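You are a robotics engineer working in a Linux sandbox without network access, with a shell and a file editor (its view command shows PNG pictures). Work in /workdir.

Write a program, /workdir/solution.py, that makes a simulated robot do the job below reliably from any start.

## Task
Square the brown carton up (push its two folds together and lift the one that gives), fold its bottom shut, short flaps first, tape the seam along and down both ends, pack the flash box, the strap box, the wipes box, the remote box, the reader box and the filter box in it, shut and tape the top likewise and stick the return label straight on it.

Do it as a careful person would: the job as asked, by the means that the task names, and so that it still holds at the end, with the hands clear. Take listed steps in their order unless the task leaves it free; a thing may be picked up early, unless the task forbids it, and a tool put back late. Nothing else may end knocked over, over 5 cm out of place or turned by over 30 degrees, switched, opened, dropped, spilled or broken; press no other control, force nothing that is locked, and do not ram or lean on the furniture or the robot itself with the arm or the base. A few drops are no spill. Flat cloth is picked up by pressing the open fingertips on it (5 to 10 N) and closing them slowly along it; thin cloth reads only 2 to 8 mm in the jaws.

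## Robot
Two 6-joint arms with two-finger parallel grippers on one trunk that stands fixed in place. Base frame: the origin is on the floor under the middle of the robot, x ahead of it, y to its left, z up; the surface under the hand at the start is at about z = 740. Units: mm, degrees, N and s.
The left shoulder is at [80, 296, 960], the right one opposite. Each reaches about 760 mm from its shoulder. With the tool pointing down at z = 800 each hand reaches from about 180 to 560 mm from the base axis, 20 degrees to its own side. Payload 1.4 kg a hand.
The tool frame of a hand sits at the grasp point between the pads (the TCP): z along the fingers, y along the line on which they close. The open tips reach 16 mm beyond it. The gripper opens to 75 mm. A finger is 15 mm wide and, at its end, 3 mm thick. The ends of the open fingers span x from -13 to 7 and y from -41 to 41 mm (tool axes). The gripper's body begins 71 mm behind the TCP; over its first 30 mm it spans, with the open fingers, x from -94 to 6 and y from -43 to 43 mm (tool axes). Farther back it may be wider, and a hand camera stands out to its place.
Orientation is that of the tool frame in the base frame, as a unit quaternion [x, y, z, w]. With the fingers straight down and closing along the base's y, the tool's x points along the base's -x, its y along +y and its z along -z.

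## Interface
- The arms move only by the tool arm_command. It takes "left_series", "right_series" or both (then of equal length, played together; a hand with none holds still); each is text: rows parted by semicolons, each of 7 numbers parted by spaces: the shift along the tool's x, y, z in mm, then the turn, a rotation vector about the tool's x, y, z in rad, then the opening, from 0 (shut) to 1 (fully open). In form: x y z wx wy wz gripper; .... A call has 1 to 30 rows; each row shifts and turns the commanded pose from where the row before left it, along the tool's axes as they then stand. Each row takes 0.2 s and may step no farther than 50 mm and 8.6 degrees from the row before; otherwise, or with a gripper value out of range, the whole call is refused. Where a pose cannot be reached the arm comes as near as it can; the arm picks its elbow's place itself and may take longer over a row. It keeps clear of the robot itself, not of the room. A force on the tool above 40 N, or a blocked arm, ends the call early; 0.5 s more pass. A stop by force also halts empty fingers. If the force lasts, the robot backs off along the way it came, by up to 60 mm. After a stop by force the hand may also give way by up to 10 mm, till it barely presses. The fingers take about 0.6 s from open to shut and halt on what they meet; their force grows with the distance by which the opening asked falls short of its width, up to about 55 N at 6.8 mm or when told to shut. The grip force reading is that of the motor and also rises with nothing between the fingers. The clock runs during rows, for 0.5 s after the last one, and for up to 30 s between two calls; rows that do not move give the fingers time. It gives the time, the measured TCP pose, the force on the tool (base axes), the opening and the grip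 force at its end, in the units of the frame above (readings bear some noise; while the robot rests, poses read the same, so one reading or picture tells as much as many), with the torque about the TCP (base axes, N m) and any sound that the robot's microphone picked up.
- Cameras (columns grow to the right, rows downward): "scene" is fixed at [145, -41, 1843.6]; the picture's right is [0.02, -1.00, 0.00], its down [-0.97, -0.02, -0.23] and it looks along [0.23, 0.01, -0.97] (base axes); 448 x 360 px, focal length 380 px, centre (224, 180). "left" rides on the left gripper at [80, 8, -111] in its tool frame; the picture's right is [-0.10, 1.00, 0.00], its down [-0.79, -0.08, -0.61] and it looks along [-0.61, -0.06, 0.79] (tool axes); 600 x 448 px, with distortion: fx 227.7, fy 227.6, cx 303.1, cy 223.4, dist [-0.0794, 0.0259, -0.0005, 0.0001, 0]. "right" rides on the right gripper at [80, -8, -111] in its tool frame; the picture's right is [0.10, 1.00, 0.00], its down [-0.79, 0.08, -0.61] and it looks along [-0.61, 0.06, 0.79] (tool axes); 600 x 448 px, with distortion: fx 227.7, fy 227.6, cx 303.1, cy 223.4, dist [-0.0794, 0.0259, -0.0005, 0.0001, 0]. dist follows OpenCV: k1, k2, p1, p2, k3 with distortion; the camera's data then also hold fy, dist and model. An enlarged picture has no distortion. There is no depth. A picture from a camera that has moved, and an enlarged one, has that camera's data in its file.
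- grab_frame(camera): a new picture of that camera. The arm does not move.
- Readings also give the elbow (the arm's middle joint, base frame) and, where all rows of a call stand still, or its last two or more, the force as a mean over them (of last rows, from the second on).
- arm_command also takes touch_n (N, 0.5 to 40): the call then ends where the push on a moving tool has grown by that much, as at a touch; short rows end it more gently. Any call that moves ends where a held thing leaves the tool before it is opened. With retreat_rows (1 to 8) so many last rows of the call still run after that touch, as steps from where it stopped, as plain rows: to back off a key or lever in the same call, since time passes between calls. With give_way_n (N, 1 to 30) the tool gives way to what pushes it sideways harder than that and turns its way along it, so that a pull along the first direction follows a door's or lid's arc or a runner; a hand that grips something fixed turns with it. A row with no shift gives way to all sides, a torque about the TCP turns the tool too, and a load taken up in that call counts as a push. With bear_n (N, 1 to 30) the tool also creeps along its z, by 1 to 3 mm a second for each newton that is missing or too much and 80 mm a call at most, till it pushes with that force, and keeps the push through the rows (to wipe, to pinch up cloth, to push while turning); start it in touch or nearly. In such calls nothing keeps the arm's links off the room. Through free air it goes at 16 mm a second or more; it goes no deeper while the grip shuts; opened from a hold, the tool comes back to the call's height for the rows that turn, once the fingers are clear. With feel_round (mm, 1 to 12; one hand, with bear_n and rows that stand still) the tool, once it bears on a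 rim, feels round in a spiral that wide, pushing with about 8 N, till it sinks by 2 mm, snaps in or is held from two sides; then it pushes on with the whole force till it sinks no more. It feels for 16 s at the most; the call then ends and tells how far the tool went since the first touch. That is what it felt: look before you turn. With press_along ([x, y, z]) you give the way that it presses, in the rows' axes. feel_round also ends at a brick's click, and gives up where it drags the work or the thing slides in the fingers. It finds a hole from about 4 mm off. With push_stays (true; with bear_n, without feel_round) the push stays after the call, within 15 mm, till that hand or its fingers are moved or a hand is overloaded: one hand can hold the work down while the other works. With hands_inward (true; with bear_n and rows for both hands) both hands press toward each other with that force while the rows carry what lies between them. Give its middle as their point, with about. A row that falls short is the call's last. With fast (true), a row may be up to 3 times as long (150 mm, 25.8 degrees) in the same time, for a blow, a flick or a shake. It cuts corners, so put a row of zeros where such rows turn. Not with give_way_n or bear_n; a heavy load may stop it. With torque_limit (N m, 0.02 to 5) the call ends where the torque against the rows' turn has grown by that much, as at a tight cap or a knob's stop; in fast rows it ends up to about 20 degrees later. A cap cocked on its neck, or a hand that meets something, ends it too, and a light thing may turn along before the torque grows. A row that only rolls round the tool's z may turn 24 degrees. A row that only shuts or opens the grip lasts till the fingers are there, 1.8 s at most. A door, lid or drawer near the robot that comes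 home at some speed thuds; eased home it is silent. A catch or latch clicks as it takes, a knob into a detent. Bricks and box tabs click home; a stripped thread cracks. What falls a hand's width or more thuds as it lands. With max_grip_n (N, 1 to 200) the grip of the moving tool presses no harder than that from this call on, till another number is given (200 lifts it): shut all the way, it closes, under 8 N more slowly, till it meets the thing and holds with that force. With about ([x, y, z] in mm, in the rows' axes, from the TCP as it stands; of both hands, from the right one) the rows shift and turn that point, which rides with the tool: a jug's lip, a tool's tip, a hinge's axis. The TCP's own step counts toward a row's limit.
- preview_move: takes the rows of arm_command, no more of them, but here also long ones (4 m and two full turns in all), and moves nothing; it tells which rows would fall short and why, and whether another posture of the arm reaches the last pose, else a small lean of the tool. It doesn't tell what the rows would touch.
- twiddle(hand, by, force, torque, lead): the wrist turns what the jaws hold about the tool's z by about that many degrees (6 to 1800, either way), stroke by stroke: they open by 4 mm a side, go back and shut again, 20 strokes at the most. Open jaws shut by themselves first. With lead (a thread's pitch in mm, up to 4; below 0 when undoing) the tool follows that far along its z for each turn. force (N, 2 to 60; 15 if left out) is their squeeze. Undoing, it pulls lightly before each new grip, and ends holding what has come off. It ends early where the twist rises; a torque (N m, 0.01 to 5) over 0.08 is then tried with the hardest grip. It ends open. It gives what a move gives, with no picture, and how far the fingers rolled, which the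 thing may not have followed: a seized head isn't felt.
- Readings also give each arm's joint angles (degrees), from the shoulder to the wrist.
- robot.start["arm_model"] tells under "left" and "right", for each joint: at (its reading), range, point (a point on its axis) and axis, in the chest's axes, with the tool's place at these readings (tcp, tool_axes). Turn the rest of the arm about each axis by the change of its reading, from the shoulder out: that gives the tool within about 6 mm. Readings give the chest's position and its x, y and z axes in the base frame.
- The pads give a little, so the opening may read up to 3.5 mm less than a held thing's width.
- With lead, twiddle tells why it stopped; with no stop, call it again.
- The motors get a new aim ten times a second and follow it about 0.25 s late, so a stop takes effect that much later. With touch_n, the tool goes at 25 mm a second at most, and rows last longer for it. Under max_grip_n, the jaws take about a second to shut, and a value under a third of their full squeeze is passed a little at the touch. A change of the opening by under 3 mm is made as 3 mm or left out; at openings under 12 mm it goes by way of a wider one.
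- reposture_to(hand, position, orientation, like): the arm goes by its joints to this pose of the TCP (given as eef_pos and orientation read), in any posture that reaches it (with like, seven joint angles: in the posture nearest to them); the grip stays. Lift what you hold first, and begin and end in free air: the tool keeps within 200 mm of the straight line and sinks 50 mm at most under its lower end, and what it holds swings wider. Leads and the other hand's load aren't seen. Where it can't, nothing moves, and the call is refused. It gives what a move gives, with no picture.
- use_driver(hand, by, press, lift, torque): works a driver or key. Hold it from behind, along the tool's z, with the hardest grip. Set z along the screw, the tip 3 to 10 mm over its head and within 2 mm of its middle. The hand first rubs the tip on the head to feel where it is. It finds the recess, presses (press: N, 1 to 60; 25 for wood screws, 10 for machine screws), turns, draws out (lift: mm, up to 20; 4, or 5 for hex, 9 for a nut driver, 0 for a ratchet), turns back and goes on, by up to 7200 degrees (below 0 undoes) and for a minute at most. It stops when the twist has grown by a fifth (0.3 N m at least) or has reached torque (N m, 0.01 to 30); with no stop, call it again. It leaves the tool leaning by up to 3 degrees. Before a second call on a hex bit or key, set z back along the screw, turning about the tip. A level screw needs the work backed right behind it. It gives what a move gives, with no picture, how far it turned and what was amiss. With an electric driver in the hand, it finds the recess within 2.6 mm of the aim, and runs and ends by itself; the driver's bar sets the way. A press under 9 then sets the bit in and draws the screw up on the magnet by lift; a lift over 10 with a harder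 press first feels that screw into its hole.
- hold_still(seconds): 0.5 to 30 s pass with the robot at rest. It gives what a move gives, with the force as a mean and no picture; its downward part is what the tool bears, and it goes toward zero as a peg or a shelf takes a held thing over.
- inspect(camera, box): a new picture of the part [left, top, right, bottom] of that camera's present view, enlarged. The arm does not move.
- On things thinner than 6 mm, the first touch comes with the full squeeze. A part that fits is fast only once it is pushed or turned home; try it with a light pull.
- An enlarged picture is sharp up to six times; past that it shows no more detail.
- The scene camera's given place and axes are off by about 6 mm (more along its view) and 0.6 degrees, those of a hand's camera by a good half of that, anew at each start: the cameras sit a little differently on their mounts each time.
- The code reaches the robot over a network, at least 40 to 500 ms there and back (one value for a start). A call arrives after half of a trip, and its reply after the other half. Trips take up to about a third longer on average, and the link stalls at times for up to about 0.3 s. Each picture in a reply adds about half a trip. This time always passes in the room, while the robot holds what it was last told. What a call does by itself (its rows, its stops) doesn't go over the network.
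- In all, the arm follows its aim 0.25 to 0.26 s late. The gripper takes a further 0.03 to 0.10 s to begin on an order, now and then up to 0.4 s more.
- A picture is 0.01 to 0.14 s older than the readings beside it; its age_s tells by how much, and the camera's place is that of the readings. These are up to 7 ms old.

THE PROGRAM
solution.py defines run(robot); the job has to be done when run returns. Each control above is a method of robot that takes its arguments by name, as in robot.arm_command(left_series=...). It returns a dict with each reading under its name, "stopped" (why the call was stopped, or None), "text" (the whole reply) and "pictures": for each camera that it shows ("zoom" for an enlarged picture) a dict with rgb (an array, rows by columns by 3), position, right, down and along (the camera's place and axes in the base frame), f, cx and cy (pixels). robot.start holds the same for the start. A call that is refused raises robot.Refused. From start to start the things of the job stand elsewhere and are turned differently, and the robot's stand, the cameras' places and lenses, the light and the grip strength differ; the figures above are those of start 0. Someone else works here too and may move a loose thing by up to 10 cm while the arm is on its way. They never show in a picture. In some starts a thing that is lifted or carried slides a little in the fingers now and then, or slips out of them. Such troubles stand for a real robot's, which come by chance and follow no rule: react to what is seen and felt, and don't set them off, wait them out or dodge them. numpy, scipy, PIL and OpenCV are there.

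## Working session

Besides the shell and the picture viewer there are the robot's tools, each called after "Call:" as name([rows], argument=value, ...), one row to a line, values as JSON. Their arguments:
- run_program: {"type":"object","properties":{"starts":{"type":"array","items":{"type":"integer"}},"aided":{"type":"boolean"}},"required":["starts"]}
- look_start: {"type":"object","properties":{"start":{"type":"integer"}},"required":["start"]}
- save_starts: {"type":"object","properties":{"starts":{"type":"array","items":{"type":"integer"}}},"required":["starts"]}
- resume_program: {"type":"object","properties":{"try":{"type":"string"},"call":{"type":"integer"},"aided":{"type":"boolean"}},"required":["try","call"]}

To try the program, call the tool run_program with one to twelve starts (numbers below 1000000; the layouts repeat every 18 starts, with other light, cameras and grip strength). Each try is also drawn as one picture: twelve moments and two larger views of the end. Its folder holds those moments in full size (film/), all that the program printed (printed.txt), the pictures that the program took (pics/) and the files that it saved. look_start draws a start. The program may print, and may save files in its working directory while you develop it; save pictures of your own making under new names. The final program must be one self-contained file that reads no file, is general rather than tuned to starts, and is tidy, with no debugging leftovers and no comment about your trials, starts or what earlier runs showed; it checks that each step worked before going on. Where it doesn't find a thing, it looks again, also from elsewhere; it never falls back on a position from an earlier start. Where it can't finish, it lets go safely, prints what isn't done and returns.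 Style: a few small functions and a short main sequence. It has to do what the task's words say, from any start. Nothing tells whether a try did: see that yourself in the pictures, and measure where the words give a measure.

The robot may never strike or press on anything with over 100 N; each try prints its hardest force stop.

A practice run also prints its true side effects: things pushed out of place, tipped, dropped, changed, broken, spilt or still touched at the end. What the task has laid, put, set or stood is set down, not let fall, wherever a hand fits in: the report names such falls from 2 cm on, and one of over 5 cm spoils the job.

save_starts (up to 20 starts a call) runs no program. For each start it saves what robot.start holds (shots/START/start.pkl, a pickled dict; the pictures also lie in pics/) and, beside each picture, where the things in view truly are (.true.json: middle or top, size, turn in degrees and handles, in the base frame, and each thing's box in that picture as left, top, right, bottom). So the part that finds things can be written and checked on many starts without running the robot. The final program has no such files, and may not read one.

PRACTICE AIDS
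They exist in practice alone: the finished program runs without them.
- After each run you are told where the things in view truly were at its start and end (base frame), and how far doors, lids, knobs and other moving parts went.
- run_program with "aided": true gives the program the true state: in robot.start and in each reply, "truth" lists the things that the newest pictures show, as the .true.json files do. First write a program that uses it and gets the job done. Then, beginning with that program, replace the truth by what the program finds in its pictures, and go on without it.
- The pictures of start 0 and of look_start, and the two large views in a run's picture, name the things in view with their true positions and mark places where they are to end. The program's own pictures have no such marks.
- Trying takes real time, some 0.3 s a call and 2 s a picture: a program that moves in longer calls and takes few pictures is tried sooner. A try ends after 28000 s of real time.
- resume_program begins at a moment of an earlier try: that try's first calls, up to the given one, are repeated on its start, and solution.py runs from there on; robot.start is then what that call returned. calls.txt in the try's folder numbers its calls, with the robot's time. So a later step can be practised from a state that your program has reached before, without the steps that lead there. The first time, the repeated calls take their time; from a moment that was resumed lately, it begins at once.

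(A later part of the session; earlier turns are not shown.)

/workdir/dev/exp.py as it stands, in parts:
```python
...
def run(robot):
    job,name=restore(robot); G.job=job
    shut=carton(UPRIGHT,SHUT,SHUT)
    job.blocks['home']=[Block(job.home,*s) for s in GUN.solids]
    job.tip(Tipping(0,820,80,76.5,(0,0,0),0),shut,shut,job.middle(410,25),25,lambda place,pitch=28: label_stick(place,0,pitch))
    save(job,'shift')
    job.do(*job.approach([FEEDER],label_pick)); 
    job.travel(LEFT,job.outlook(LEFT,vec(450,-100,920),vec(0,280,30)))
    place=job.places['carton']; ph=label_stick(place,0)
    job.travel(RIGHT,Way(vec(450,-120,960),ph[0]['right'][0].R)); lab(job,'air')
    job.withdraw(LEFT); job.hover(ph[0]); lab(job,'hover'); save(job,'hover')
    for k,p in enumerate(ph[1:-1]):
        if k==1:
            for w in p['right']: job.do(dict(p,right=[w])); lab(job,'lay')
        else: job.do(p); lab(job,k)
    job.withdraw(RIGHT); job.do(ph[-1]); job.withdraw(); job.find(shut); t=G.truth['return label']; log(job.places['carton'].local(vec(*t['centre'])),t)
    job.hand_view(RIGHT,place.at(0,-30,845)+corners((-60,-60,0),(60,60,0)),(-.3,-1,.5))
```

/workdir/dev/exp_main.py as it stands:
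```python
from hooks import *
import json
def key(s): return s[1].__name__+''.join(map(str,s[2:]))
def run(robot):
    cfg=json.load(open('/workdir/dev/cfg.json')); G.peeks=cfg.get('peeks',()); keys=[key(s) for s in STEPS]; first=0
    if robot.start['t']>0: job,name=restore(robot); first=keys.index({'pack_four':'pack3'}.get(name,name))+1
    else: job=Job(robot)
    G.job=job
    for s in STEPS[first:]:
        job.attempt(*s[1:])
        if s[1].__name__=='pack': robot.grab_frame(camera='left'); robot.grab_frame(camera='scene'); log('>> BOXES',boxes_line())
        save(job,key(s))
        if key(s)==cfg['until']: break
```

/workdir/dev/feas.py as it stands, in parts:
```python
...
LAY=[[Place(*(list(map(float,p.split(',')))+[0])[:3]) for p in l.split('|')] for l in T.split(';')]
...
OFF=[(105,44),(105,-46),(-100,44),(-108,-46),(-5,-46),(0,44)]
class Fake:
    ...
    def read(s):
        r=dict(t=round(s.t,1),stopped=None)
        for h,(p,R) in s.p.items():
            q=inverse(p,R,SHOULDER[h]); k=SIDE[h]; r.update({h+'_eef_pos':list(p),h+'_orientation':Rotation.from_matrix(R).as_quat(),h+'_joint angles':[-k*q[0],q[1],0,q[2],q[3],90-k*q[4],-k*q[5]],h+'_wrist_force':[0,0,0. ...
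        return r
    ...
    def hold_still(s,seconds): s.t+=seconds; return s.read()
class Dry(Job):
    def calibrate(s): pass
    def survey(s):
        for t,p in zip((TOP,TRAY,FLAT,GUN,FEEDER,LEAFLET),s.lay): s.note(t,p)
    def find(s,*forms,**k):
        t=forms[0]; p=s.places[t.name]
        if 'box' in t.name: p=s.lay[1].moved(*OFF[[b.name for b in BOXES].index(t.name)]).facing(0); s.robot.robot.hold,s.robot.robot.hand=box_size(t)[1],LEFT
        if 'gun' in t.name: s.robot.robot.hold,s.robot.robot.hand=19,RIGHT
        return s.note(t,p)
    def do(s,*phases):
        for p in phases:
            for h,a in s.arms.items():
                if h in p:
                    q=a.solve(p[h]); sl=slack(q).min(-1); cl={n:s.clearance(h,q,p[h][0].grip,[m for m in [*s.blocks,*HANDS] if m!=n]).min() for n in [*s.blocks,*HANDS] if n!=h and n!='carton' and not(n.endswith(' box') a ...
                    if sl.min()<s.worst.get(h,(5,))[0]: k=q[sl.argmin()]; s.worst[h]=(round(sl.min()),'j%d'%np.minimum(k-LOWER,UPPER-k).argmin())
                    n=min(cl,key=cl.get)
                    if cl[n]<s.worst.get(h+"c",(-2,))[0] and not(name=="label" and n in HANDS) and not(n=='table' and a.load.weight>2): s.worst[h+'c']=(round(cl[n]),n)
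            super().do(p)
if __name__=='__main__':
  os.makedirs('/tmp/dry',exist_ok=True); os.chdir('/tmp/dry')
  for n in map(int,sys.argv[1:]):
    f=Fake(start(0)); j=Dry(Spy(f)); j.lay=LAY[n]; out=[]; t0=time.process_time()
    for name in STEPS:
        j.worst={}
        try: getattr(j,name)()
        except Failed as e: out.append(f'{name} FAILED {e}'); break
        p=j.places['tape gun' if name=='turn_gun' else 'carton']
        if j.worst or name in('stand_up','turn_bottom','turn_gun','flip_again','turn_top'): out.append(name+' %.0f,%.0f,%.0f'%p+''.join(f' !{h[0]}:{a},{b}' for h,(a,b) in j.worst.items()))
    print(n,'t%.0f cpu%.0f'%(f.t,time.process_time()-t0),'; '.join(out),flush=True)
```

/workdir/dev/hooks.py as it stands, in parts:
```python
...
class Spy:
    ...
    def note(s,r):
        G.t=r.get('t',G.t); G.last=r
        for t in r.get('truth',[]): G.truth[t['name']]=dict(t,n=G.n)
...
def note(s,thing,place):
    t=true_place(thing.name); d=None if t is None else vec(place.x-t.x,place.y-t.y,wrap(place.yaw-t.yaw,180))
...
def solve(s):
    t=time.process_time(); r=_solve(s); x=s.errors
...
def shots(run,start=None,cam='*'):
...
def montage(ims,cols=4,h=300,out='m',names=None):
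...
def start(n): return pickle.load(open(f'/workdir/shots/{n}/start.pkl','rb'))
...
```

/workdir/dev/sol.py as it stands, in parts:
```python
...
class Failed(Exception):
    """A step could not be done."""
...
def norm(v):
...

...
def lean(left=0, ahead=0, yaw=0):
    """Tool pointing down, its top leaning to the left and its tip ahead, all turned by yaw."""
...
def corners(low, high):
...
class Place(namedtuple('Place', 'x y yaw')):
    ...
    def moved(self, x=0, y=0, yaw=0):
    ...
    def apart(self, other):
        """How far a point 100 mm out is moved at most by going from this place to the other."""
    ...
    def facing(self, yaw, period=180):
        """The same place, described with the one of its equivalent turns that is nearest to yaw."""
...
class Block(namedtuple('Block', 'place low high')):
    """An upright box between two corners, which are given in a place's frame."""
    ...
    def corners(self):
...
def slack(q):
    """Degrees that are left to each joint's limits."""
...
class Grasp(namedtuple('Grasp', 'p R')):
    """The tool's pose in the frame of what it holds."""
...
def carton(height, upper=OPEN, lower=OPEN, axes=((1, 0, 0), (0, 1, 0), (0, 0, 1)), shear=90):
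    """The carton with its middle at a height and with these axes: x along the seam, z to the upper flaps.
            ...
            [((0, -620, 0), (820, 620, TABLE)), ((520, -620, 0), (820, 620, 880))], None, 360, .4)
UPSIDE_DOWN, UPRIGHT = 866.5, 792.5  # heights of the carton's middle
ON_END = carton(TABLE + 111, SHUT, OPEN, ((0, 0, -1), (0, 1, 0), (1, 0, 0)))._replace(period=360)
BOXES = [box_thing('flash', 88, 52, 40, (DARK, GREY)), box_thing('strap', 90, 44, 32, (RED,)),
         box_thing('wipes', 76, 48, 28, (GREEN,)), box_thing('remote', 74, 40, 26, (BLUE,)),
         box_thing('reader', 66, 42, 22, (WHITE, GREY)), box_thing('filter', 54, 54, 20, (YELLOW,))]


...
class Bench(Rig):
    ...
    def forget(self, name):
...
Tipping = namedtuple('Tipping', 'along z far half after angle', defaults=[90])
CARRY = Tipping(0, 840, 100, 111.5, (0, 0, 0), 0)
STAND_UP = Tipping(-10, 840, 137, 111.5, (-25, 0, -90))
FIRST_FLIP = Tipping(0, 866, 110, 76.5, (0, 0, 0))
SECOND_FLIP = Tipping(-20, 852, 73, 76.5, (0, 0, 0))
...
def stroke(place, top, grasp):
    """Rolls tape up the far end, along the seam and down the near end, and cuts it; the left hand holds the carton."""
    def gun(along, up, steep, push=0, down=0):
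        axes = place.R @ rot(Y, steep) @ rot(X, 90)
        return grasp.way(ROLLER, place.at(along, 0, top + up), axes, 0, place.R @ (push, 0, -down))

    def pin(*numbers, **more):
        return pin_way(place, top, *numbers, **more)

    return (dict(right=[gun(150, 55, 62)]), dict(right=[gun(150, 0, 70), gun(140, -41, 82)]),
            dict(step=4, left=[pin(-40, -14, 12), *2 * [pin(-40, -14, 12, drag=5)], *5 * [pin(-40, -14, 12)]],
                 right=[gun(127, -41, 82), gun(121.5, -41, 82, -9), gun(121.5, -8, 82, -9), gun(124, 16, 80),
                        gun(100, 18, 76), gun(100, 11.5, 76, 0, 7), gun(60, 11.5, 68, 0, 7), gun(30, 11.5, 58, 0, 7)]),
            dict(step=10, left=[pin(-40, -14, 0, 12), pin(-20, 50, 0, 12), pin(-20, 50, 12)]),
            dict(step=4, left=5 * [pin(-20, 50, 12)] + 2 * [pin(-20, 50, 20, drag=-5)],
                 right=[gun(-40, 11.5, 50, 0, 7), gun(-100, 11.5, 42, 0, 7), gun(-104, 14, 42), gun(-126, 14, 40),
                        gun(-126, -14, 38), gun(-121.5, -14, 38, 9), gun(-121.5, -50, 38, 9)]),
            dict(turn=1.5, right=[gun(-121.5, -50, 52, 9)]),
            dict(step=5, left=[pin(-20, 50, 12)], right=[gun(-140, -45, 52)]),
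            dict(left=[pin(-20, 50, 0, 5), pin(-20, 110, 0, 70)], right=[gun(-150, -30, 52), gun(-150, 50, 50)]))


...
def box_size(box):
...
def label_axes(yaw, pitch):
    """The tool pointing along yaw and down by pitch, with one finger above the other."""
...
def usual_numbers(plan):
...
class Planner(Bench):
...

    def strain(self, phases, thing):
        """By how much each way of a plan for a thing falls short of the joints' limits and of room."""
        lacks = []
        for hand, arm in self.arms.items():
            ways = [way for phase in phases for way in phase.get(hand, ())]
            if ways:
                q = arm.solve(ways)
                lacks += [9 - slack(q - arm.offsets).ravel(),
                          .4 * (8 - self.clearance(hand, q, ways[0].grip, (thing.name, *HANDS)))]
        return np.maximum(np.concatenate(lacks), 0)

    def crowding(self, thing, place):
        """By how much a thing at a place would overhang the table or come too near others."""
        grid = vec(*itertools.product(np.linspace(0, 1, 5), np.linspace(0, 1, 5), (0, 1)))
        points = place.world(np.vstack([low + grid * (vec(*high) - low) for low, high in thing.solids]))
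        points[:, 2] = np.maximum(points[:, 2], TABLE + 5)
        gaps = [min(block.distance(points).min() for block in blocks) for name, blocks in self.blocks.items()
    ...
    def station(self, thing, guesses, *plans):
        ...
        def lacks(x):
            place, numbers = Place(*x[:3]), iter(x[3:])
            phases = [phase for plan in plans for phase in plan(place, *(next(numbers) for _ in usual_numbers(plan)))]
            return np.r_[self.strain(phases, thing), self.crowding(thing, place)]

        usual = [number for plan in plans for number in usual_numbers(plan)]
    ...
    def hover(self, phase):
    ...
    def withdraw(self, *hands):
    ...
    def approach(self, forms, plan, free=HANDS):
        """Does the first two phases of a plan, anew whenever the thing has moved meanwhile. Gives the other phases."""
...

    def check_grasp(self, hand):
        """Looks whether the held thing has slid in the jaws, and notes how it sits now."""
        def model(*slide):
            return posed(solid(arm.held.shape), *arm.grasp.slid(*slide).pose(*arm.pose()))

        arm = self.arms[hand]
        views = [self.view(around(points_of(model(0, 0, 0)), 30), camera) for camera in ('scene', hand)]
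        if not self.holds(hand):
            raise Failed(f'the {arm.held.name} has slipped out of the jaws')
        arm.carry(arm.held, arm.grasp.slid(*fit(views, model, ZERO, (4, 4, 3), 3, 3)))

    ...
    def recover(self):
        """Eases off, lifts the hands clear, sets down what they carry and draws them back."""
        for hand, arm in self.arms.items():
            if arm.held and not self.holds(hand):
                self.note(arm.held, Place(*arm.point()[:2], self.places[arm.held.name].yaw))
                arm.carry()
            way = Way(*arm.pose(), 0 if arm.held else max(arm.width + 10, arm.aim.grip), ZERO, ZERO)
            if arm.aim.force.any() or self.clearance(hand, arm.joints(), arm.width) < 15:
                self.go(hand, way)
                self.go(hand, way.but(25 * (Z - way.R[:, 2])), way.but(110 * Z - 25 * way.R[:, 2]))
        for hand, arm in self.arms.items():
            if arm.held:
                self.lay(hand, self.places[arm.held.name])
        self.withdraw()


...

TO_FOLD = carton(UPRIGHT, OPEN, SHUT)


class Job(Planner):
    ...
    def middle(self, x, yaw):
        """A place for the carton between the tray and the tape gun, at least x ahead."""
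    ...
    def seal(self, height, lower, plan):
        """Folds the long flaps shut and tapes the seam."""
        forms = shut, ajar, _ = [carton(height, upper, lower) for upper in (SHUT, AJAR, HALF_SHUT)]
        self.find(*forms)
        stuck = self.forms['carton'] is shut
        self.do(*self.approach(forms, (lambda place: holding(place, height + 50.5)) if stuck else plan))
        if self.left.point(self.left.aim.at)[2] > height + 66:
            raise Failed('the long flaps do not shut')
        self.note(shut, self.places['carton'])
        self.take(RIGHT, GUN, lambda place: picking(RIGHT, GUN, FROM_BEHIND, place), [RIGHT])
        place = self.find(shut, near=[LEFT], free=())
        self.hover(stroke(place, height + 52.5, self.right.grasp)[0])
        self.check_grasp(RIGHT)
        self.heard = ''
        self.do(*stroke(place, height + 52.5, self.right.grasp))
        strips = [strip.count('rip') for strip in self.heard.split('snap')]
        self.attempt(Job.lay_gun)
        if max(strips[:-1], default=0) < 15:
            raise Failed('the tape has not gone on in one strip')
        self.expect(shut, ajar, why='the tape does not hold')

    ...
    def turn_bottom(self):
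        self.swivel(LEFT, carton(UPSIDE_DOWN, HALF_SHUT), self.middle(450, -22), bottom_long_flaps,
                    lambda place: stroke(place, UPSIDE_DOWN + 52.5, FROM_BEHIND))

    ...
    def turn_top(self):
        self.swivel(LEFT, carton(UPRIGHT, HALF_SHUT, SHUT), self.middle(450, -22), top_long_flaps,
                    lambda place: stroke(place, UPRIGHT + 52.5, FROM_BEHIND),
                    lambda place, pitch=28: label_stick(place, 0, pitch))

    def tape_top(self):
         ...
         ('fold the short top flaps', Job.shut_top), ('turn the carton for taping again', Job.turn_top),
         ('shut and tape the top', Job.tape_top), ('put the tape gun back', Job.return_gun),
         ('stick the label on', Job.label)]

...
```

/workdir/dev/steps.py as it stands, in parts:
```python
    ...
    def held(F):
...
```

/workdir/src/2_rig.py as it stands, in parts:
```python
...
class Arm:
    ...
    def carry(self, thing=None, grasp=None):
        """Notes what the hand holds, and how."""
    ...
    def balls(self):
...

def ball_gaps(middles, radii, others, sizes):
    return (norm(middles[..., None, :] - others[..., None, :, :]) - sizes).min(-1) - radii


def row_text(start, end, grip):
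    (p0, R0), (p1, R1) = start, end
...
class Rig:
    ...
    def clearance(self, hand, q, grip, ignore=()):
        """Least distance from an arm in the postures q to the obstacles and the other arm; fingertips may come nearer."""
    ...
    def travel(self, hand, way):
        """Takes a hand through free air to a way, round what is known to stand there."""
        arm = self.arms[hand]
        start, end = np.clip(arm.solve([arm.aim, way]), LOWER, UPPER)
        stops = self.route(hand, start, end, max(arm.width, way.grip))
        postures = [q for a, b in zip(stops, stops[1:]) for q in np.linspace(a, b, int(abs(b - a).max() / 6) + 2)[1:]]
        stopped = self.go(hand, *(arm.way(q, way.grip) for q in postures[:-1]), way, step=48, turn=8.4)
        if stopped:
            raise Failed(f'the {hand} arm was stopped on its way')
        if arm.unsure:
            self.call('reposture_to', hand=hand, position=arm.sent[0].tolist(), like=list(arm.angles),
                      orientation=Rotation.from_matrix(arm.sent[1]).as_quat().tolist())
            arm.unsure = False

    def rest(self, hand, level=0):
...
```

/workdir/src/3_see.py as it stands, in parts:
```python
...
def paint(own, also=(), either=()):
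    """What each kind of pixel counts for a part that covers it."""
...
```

```bash
cd /workdir; V='travel|^#.*approach' W=190 tools/ll 11 . 120
```

```text
RESTORED /workdir/runs/106_start11/s_tape_top.pk miss 0.2
@709 tip/find carton [437.8 76.5 -19] in[446 78 748] -18.0
@710 tip/approach/find carton [437.8 76.5 -19] in[446 78 748] -18.0
@716 tip/approach/find carton [436.8 76.5 -19] bbf=90 btf=90 fbf=90 ftf=90 ltf=90 lw=91 rbf=90 rtf=92 in[446 78 748] -18.0
#723 t=1259.9 tip l p[459.1 148.4 819.2] e[-2.7 -0.4 -0.8] F[5.6 9.5 -0.5] w0.0 
#723 t=1259.9 tip r p[411.5 6.7 824] e[-0.4 2.6 4] F[-5.6 -9.7 0.2] w0.0 
#724 t=1262.7 tip l p[411.7 137.8 828.3] e[-6.9 -0.5 -6.7] F[-2.8 8.7 -2.2] w0.0 
#724 t=1262.7 tip r p[455.3 -2.8 831.1] e[-9.5 4.6 -3.9] F[2.2 -7.6 -0.7] w0.0 
#725 t=1266.5 tip l p[411.6 161.9 815.8] e[0.6 -0.3 -2.2] F[0.1 -0.5 -0.4] w0.0 
#725 t=1266.5 tip r p[474.8 -29.1 818.7] e[2.4 2.2 0.7] F[0.3 -0.1 0.6] w0.0 
#726 t=1268.0 tip l p[405.3 177.1 874.4] e[-1.2 0.6 1.4] F[-2.7 0.1 -0.7] w0.0 
#726 t=1268.0 tip r p[480 -42.7 875.2] e[3.1 2.9 2.2] F[-4.6 -0.5 -1.2] w0.0 
@726 tip carton [441.7 65.4 17.6] 
@730 tip/expect/find carton [439.7 67.4 17.1] bbf=90 btf=90 fbf=90 ftf=90 ltf=90 lw=91 rbf=90 rtf=92 in[448 71 748] 18.0
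=== shift call 731 t=1278.1 cpu 3 wall 282
@732 approach/find label feeder [618.1 -333.3 1.2] off[-5.9 -4.3 0.2]
@736 approach/find label feeder [617.6 -333.3 1.5] off[-6.4 -4.3 0.5]
#742 t=1293.1 r p[580.2 -332.9 822.4] e[4.3 -0.4 9.9] F[-5.4 -0.5 3.9] w0.3 
#743 t=1297.9 r p[564.5 -332.8 947.9] e[-1.4 -0.1 -4.6] F[-0.9 -0.5 -0.8] w0.3 
>> air label [-10.5 -181.4 926] 0.9 41 age 0 tip [-45.8 -182.4 954.6] 0.3
>> hover label [10.3 -28.8 936] 0.9 41 age 0 tip [-23.8 -30.5 966.2] 0.3
=== hover call 759 t=1326.6 cpu 6 wall 344
#760 t=1328.2 r p[426.8 32.4 928.8] e[2.2 0.9 3.3] F[0.8 -0.3 -0.1] w0.3 
>> 0 label [11.6 -28.1 899] 0.9 41 age 0 tip [-22.6 -29.7 928.8] 0.3
#765 t=1332.0 r p[425.7 32.1 911.1] e[1.1 0.7 3.6] F[0.3 0.3 0.8] w0.3 
>> lay label [10.3 -28.8 881] 0.9 41 age 0 tip [-24.2 -30 910.5] 0.3
#770 t=1335.9 r p[420.1 29.4 893.6] e[2.2 0 3.1] F[0.7 0.7 0.5] w0.3 
>> lay label [11 -30 871] 0.9 29 age 0 tip [-30.1 -30.8 893.3] 0.3
#775 t=1339.9 r p[411.3 27 872.9] e[1 0 2.4] F[-0.4 0.6 0.6] w0.3 
>> lay label [5.9 -29.5 861] 0.9 17 age 0 tip [-39 -30.3 872.9] 0.3
#780 t=1344.0 r p[409.6 27.2 857.7] e[3.2 1.4 6.2] F[1.5 -0.2 2] w0.3 
>> lay label [5.9 -29.5 854] -0.1 1 age 0 tip [-40.6 -29.6 857.7] 0.3
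#785 t=1351.6 l p[481.9 51.9 849.5] e[-0.1 2.8 4] F[-1.1 0.1 9.5] w0.0 
>> 2 label [5.9 -29.5 854] -0.1 0 age 0 tip [-40.6 -29.6 857.6] 0.3
#790 t=1354.2 r p[409.5 27.4 856.6] e[3.1 1.6 3.1] F[0.5 1.4 -0.8] w11.2 
>> 3 label [4 -28.9 850] -0.1 0 age 0 tip [-40.6 -29.4 856.6] 11.3
#795 t=1360.1 r p[374.3 14.6 892.6] e[2.3 -0.7 -2.9] F[-0.2 0.8 -1.3] w11.3 
>> 4 label [4 -28.9 846] -0.1 0 age 0 tip [-78 -31.3 892.6] 11.3
#801 t=1374.5 l p[428 32.9 855.9] e[2.2 1.1 2.4] F[-0.1 0.6 0.3] w0.0 
#802 t=1381.2 l p[467.6 23.3 850.1] e[2.5 4.5 4.6] F[-1.2 1.5 11] w0.0 
#803 t=1387.8 l p[463.9 21.6 849.2] e[-12.2 -0.6 3.7] F[-4.2 2 11.8] w0.0 
#804 t=1394.5 l p[436.2 61.6 850.8] e[28.3 10.2 5.3] F[4.3 -1 5.5] w0.0 
#805 t=1401.1 l p[485.3 71.7 857] e[-3.9 -4.7 3.5] F[-2.3 0.2 0.4] w0.0 
#806 t=1403.9 l p[489.2 75 909.5] e[0 -1.4 -6] F[-1.1 0.9 0.1] w0.0 
@810 find carton [411.2 49.4 14.2] front[398 128 792] 14.0
[2 -27.8 846] {'name': 'return label', 'centre': [420.0, 23.0, 846.0], 'size': [76.0, 114.0, 0.0], 'yaw': -76.0, 'tilt': 0, 'foot_top_z': [845.0, 847.0], 'n': 810}
```

```bash
cd /workdir/dev; cat > t.py <<'E'
from hooks import *
S={d['n']:d for d in shots(107,11)}
ns=[n for n in S if n>744]; print([(n,S[n]['cam'][0]) for n in ns])
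pick=[747,748,749,755,756,782,783,797,798,799,810,813]
pick=[min(ns,key=lambda n:abs(n-k)) for k in pick]
montage([S[n]['rgb'] for n in pick],4,300,names=pick)
E
python3 t.py
```

```text
[(748, 's'), (749, 'r'), (750, 'l'), (756, 's'), (757, 'r'), (758, 'l'), (762, 's'), (763, 'r'), (764, 'l'), (767, 's'), (768, 'r'), (769, 'l'), (772, 's'), (773, 'r'), (774, 'l'), (777, 's'), (778, 'r'), (779, 'l'), (782, 's'), (783, 'r'), (784, 'l'), (787, 's'), (788, 'r'), (789, 'l'), (792, 's'), (793, 'r'), (794, 'l'), (797, 's'), (798, 'r'), (799, 'l'), (809, 's'), (810, 's'), (813, 'r')]
```

View /workdir/pics/m.png

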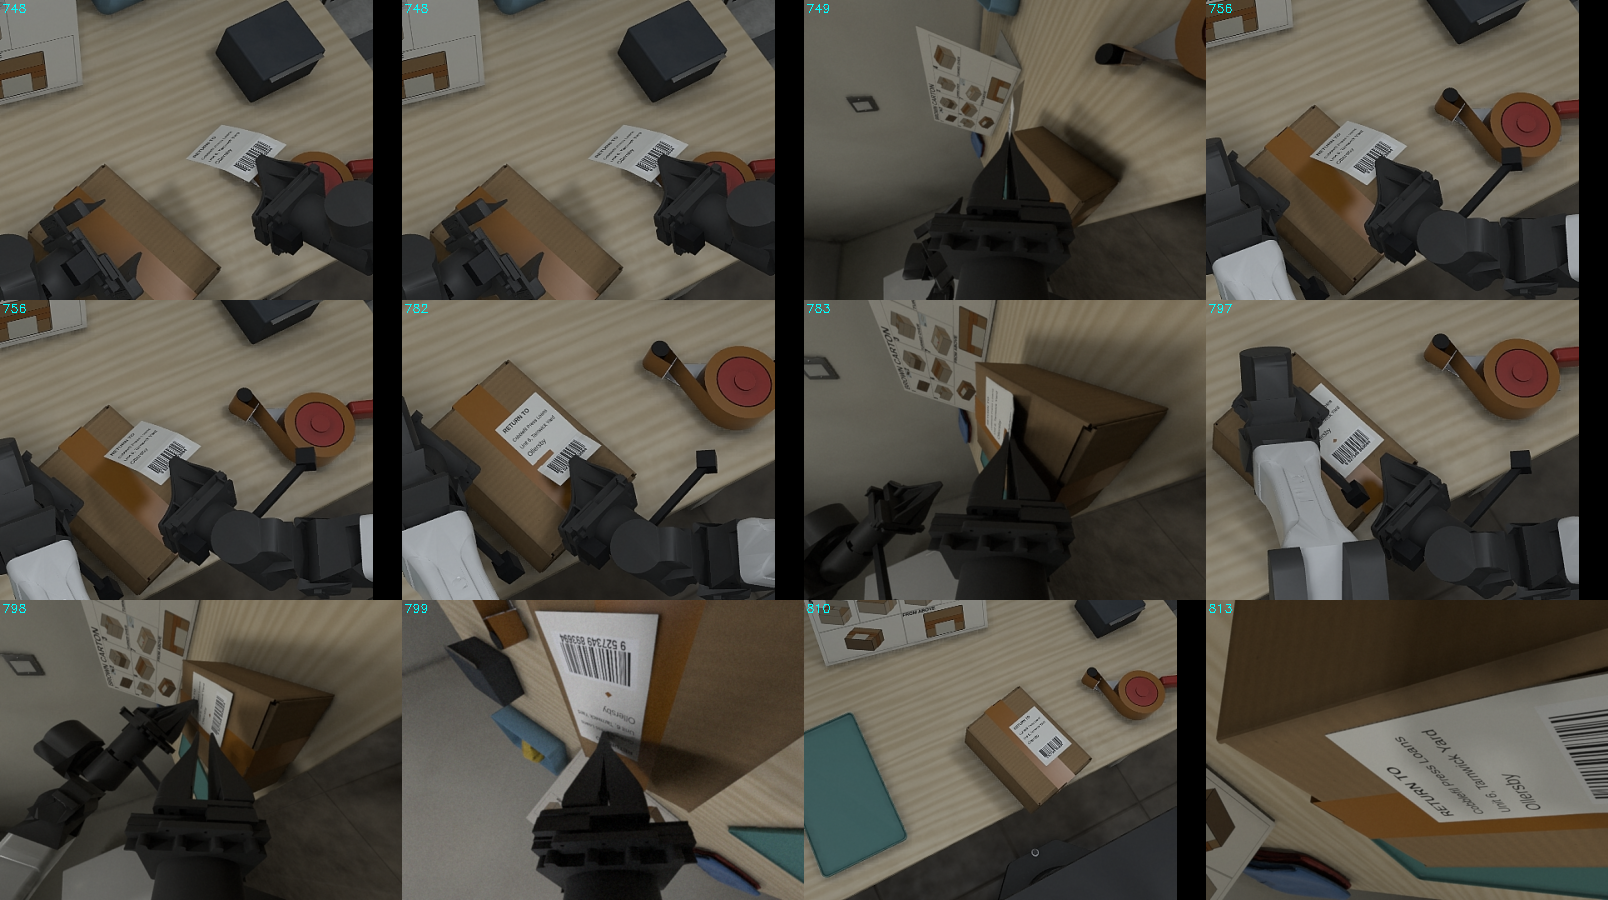

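```bash
cd /workdir; cp dev/exp_main.py dev/exp.py; tools/ed <<'E'
sub(("UPSIDE_DOWN, UPRIGHT = 866.5, 792.5  # heights of the carton's middle\n",
'''UPSIDE_DOWN, UPRIGHT = 866.5, 792.5  # heights of the carton's middle
PAPER = paint([WHITE], [GREY, DARK])
HELD_LABEL = Thing('label', [(vec(*((x, y, z) for x, z in ((10, 0), (111, -26)) for y in (-38, 38))), PAPER)], [], None,
                   360, .4, Freight(.3, 200, 0, ZERO, vec((45, 0, -8, 40), (90, 0, -20, 40))))
STUCK_LABEL = Thing('label', [(corners((-57, -38, 846), (57, 38, 846)), PAPER)], [], ((WHITE,), (0, 0, 846), 1500), 180, .6)
'''),
("CARRY = Tipping(0, 840, 100, 111.5, (0, 0, 0), 0)\n","CARRY = Tipping(0, 840, 100, 111.5, (0, 0, 0), 0)\nSHIFT = Tipping(0, 820, 80, 76.5, (0, 0, 0), 0)\n"),
("TO_FOLD = carton(UPRIGHT, OPEN, SHUT)\n","TO_FOLD, SEALED = carton(UPRIGHT, OPEN, SHUT), carton(UPRIGHT, SHUT, SHUT)\n"),
("""                    lambda place: stroke(place, UPRIGHT + 52.5, FROM_BEHIND),
                    lambda place, pitch=28: label_stick(place, 0, pitch))
""","""                    lambda place: stroke(place, UPRIGHT + 52.5, FROM_BEHIND))
"""),
("""         ('shut and tape the top', Job.tape_top), ('put the tape gun back', Job.return_gun),
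         ('stick the label on', Job.label)]""","""         ('shut and tape the top', Job.tape_top), ('set the carton ready for the label', Job.shift),
         ('put the tape gun back', Job.return_gun), ('peel the label off', Job.take_label),
         ('stick the label on', Job.stick_label)]"""),
("""            self.call('reposture_to', hand=hand, position=arm.sent[0].tolist(), like=list(arm.angles),
                      orientation=Rotation.from_matrix(arm.sent[1]).as_quat().tolist())
            arm.unsure = False
""","""            with contextlib.suppress(self.robot.Refused):
                self.call('reposture_to', hand=hand, position=arm.sent[0].tolist(), like=list(arm.angles),
                          orientation=Rotation.from_matrix(arm.sent[1]).as_quat().tolist())
                arm.unsure = False
"""),
("""def ball_gaps(middles, radii, others, sizes):
    return (norm(middles[..., None, :] - others[..., None, :, :]) - sizes).min(-1) - radii
""",'''def ball_gaps(middles, radii, others, sizes):
    """How far each ball of one arm is from the other arm, less the margin that the robot keeps round their links."""
    radii, sizes = (each + 12 * (np.arange(len(each)) < 7) for each in (radii, sizes))
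    return (norm(middles[..., None, :] - others[..., None, :, :]) - sizes).min(-1) - radii
'''),
("""            if arm.held:
                self.lay(hand, self.places[arm.held.name])
""","""            if arm.held and arm.held.solids:
                self.lay(hand, self.places[arm.held.name])
"""),
("""    def check_grasp(self, hand):""","""    def check_grasp(self, hand, near=()):"""),
("""30), camera) for camera in ('scene', hand)]
        if not self.holds""","""30), camera) for camera in ('scene', *(near or [hand]))]
        if not self.holds"""),
)
fn('label_stick','''
LABEL_GRASP = Grasp(ZERO, label_axes(0, 0))


def label_spot(place):
    return place.moved(0, -31)


def label_stick(place, grasp=LABEL_GRASP):
    """The right hand lays the label down from its far end on, and the left one holds it and presses it on."""
    def lay(along, up, grip=0):
        return grasp.way(17 * X, spot.at(along, 0, top + up), spot.R @ rot(Y, 28), grip)

    def dab(along, across, up, push=0):
        return Way(spot.at(along, across, top + up), lean(40, 10, place.yaw), 0, -push * Z, vec(-2, -3, 16))

    spot, top = label_spot(place), UPRIGHT + 53
    dabs = [dab(along, across, *stop) for along in (44, 15, -15, -44) for across in (-20, 20)
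            for stop in ((12, 0), (2, 0), (0, 8), (12, 0))]
    return (dict(right=[lay(-28, 120)], left=[dab(35, 130, 100)]), dict(step=10, right=[lay(-28, 80)]),
            dict(step=3, right=[lay(-28, 62), lay(-35, 45), lay(-43, 25), lay(-47, 6)]),
            dict(step=8, left=[dab(32, 0, 50), dab(32, 0, 2), dab(32, 0, 0, 8)]), dict(right=[lay(-47, 8, 11)]),
            dict(step=4, right=[lay(-75, 15, 11), lay(-83, 50, 11)]),
            dict(step=8, left=[dab(32, 0, 12), *dabs, dab(-44, 40, 70)]))
''')
fn('label','''
    def shift(self):
        self.blocks['home'] = [Block(self.home, *solid) for solid in GUN.solids]
        self.tip(SHIFT, SEALED, SEALED, self.middle(410, 25), 25, lambda place: label_stick(place))
        self.forget('home')

    def take_label(self):
        self.do(*self.approach([FEEDER], label_pick))
        if self.right.width < .15 and self.stays(FEEDER.name, ()):
            raise Failed('the label is still on its feeder')
        self.right.carry(HELD_LABEL, LABEL_GRASP)

    def stick_label(self):
        if self.right.held:
            self.hover(label_stick(self.find(SEALED, free=[LEFT]), self.right.grasp)[0])
            self.check_grasp(RIGHT, [LEFT])
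            *lay, press = label_stick(self.find(SEALED, near=[LEFT], free=[LEFT]), self.right.grasp)
            self.hover(lay[0])
            self.right.carry()
            self.do(*lay)
            self.withdraw(RIGHT)
            self.do(press)
            self.withdraw()
        spot = self.note(STUCK_LABEL, label_spot(self.find(SEALED)))
        if self.find(STUCK_LABEL).apart(spot) > 25:
            raise Failed('the label is not straight on the carton')
''')
fn('strain','''
    def strain(self, phases, thing):
        """By how much each way of a plan for a thing falls short of the joints' limits and of room."""
        tracks, lacks, covers = {hand: [] for hand in HANDS if hand in phases[0]}, [], []
        for phase, (hand, ways) in itertools.product(phases, tracks.items()):
            ways += phase.get(hand) or ways[-1:] * max(len(phase.get(other, ())) for other in HANDS)
        for hand, ways in tracks.items():
            arm = self.arms[hand]
            q = arm.solve(ways)
            covers += balls(q, arm.base, 0)
            lacks += [9 - slack(q - arm.offsets).ravel(),
                      .4 * (8 - self.clearance(hand, q, ways[0].grip, (thing.name, *HANDS)))]
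        if len(tracks) > 1:
            lacks += [.4 * (10 - ball_gaps(*covers)[:, :7].min(-1))]
        return np.maximum(np.concatenate(lacks), 0)
''')
sub(("""            phases = [phase for plan in plans for phase in plan(place, *(next(numbers) for _ in usual_numbers(plan)))]
            return np.r_[self.strain(phases, thing), self.crowding(thing, place)]
""","""            strains = [self.strain(plan(place, *itertools.islice(numbers, len(usual_numbers(plan)))), thing)
                       for plan in plans]
            return np.concatenate([*strains, self.crowding(thing, place)])
"""),
("""                    lambda place: stroke(place, UPSIDE_DOWN + 52.5, FROM_BEHIND))""","""                    lambda place: stroke(place, UPSIDE_DOWN + 52.5, FROM_BEHIND))"""),
("""    return (dict(right=[gun(150, 55, 62)]), dict(right""","""    return (dict(left=[pin(-40, -14, 12)], right=[gun(150, 55, 62)]), dict(right"""),
("""        self.hover(stroke(place, height + 52.5, self.right.grasp)[0])
""","""        self.travel(RIGHT, *stroke(place, height + 52.5, self.right.grasp)[0][RIGHT])
"""))
E
cd dev; python3 - <<'E'
s=open('feas.py').read()
i=s.index('class Dry(Job)')
s=s[:i]+'''class Dry(Job):
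    def calibrate(s):
        for a in s.arms.values(): a.unsure=False
    def survey(s):
        for t,p in zip((TOP,TRAY,FLAT,GUN,FEEDER,LEAFLET),s.lay): s.note(t,p)
    def stays(s,name,near): return name!='label feeder' or s.right.aim.grip>0
    def check_grasp(s,*a): pass
    def expect(s,wanted,*o,why): s.note(wanted,s.places[wanted.name])
    def find(s,*forms,**k):
        t=forms[-1] if len(forms)==3 else forms[0]; p=s.places[t.name]; f=s.robot.robot
        if 'box' in t.name: p=s.lay[1].moved(*OFF[[b.name for b in BOXES].index(t.name)]).facing(0); f.hold,f.hand=box_size(t)[1],LEFT
        if 'gun' in t.name: f.hold,f.hand=21,RIGHT
        return s.note(t,p)
    def swivel(s,hand,*a): s.robot.robot.hold,s.robot.robot.hand=2.6,hand; return super().swivel(hand,*a)
    def steer(s,*a): pass
    def call(s,name,**k):
        r=super().call(name,**k); s.heard+='rip'*20+'snap'; return r
    def move(s,step=15,turn=7,left=(),right=(),**o):
        p=dict(left=left,right=right); Q={h:a.solve(p[h] or [a.aim]) for h,a in s.arms.items()}
        def bad(k,v,lim,what):
            if v<s.worst.get(k,(lim,))[0]: s.worst[k]=(round(v),what+('*' if step==48 else ''))
        for h,a in s.arms.items():
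            if p[h]:
                q=Q[h]; sl=slack(q); bad(h[0]+'j',sl.min(),4,'j%d'%sl.min(0).argmin())
                cl={n:s.clearance(h,q,p[h][0].grip,[m for m in [*s.blocks,*HANDS] if m!=n]).min() for n in s.blocks if n not in('carton','home','work') and not(n.endswith(' box') and 'pack' in name) and not(n=='tape gun' and ('gun' in name or 'tape' in name)) and not(n in('table','tray') and a.held) and not(n=='label feeder' and name=='take_label')}
                n=min(cl,key=cl.get); bad(h[0]+'c',cl[n],-3,n)
        n=max(map(len,Q.values())); g=ball_gaps(*(x for h in HANDS for x in balls(np.resize(Q[h],(n,6)),SHOULDER[h],0))); g2=ball_gaps(*(x for h in HANDS[::-1] for x in balls(np.resize(Q[h],(n,6)),SHOULDER[h],0)))
        bad('x',min(g[:,:7].min(),g2[:,:7].min()),10,'links'); bad('y',g.min(),-8,'hands')
        super().move(step,turn,left,right,**o)
if __name__=='__main__':
  os.makedirs('/tmp/dry',exist_ok=True); os.chdir('/tmp/dry')
  for n in map(int,sys.argv[1:]):
    f=Fake(start(0)); j=Dry(Spy(f)); j.lay=LAY[n]; out=[]; t0=time.process_time()
    for _,step,*a in STEPS:
        j.worst={}; name=step.__name__+''.join(map(str,a))
        try: step(j,*a)
        except Failed as e: out.append(f'{name} FAILED {e}'); break
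        p=j.places['tape gun' if name=='turn_gun' else 'carton']
        if j.worst or name in('turn_bottom','turn_gun','shift'): out.append(name+' %.0f,%.0f,%.0f'%p+''.join(f' !{h}:{a},{b}' for h,(a,b) in j.worst.items()))
    print(n,'t%.0f cpu%.0f'%(f.t,time.process_time()-t0),'; '.join(out),flush=True)
'''
open('feas.py','w').write(s)
E
cat ../tools/feas; nproc; ../tools/feas 2>&1 | sort -n
```

```text
#!/bin/bash
cd /workdir/dev; (python3 feas.py 0 1 2 3 4 5 6 7 8 > /tmp/f1 &  python3 feas.py 9 10 11 12 13 14 15 16 17 > /tmp/f2; wait); cat /tmp/f1 /tmp/f2
2
         ~~~~^^^^^^
         ~~~~^^^^^^
    self.lay(RIGHT, park)
    self.lay(RIGHT, park)
    try: step(j,*a)
    try: step(j,*a)
    ~~~~~~~~^^^^^^^^^^^^^
    ~~~~~~~~^^^^^^^^^^^^^
  File "/workdir/dev/feas.py", line 59, in <module>
  File "/workdir/dev/feas.py", line 59, in <module>
  File "/workdir/dev/sol.py", line 1544, in turn_gun
  File "/workdir/dev/sol.py", line 1544, in turn_gun
Traceback (most recent call last):
Traceback (most recent call last):
TypeError: 'list' object is not callable
TypeError: 'list' object is not callable
```

```bash
cd /workdir/dev; sed -i 's/s\.lay\b/s.layout/g; s/j\.lay=/j.layout=/' feas.py; ../tools/feas 2>&1 | sort -n
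```

```text
0 t871 cpu16 turn_gun 306,-439,-100; shut_bottom 294,-6,-90 !x:4,links; turn_bottom 441,-30,-22; shift 408,-20,23
1 t902 cpu16 turn_gun 252,-458,70; shut_bottom 322,45,-88 !x:9,links; turn_bottom 437,73,-20; shift 402,34,24
2 t879 cpu13 turn_gun 251,-327,-80; shut_bottom 305,-5,-90 !x:6,links; turn_bottom 444,-6,-22; shift 404,-8,24
3 t883 cpu17 turn_gun 436,-415,90; turn_bottom 451,56,-20; shift 447,53,15
4 t880 cpu15 turn_gun 356,-291,-80; turn_bottom 450,-4,-22; shift 443,-4,16
5 t906 cpu19 turn_gun 242,-314,-80; shut_bottom 326,-4,-90 !x:9,links; turn_bottom 421,35,-13; pack3 400,-2,0 !lj:4,j3; shift 404,-2,24
6 t888 cpu16 turn_gun 369,-593,70; stand_up 324,1,-90 !rj:1,j2; shut_bottom 324,1,-90 !x:8,links; turn_bottom 450,-32,-22; shift 409,-21,23
7 t877 cpu16 turn_gun 343,-457,68; shut_bottom 332,1,-90 !x:9,links; turn_bottom 449,47,-21; shift 401,47,24
8 t886 cpu14 turn_gun 328,-500,70; turn_bottom 450,23,-22; shift 403,23,24
9 t891 cpu18 turn_gun 454,-372,-100; stand_up 427,-3,-90 !lc:-10,remote box; turn_bottom 494,-2,-21; shift 484,-2,8
10 t916 cpu17 turn_gun 395,-423,69; shut_bottom 335,7,-90 !x:10,links; turn_bottom 445,61,-20; shift 400,66,23
11 t883 cpu15 turn_gun 358,-209,-80; turn_bottom 452,67,-19; shift 449,66,14
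12 t879 cpu14 turn_gun 334,-549,70; stand_up 331,0,-90 !lj:2,j2; shut_bottom 331,0,-90 !x:9,links; turn_bottom 450,0,-22; shift 404,0,24
13 t875 cpu15 turn_gun 303,-495,70; shut_bottom 294,0,-90 !x:4,links; turn_bottom 450,28,-22; shift 403,27,24
14 t887 cpu16 turn_gun 347,-300,-80; turn_bottom 457,1,-22; shift 452,0,15
15 t880 cpu17 turn_gun 198,-482,63; shut_bottom 280,90,-86 !x:6,links; turn_bottom 450,23,-22; pack3 400,23,0 !lj:1,j3*; shift 403,22,24
16 t880 cpu16 turn_gun 372,-554,70; turn_bottom 450,-4,-22; shift 417,-4,22
17 t876 cpu14 turn_gun 258,-390,53; shut_bottom 287,12,-90 !x:4,links; turn_bottom 449,44,-22; shift 402,44,24
```

```bash
cd /workdir; echo '{"until":"stick_label","peeks":[]}' > dev/cfg.json; df -h . | tail -1; du -sh runs/106_start11 runs; cat > tools/sm <<'E'
#!/bin/bash
# sm RUN...: short account of each start of these runs
for r in "$@"; do for d in /workdir/runs/$(printf %03d $r)_start*; do echo "== $(basename $d) last: $(grep '^===' $d/log.txt | tail -1 | cut -c5-) | $(grep -h ^CAL $d/log.txt | cut -d' ' -f2 | xargs) rej $(grep -c '^?' $d/log.txt)"
awk '/^===/{s=$2} /^(FAIL|EXC|MOVED|LIMIT)|out of reach|stopped/{print "  after " s ": " $0}' $d/log.txt | sed 's/  */ /g; s/ q\[[^]]*\]//' | cut -c1-${W:-190} | head -${N:-8}; done; done
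E
chmod +x tools/sm
```

```text
/dev/vda        252G  3.8G   78G   5% /
47M	runs/106_start11
2.1G	runs
```

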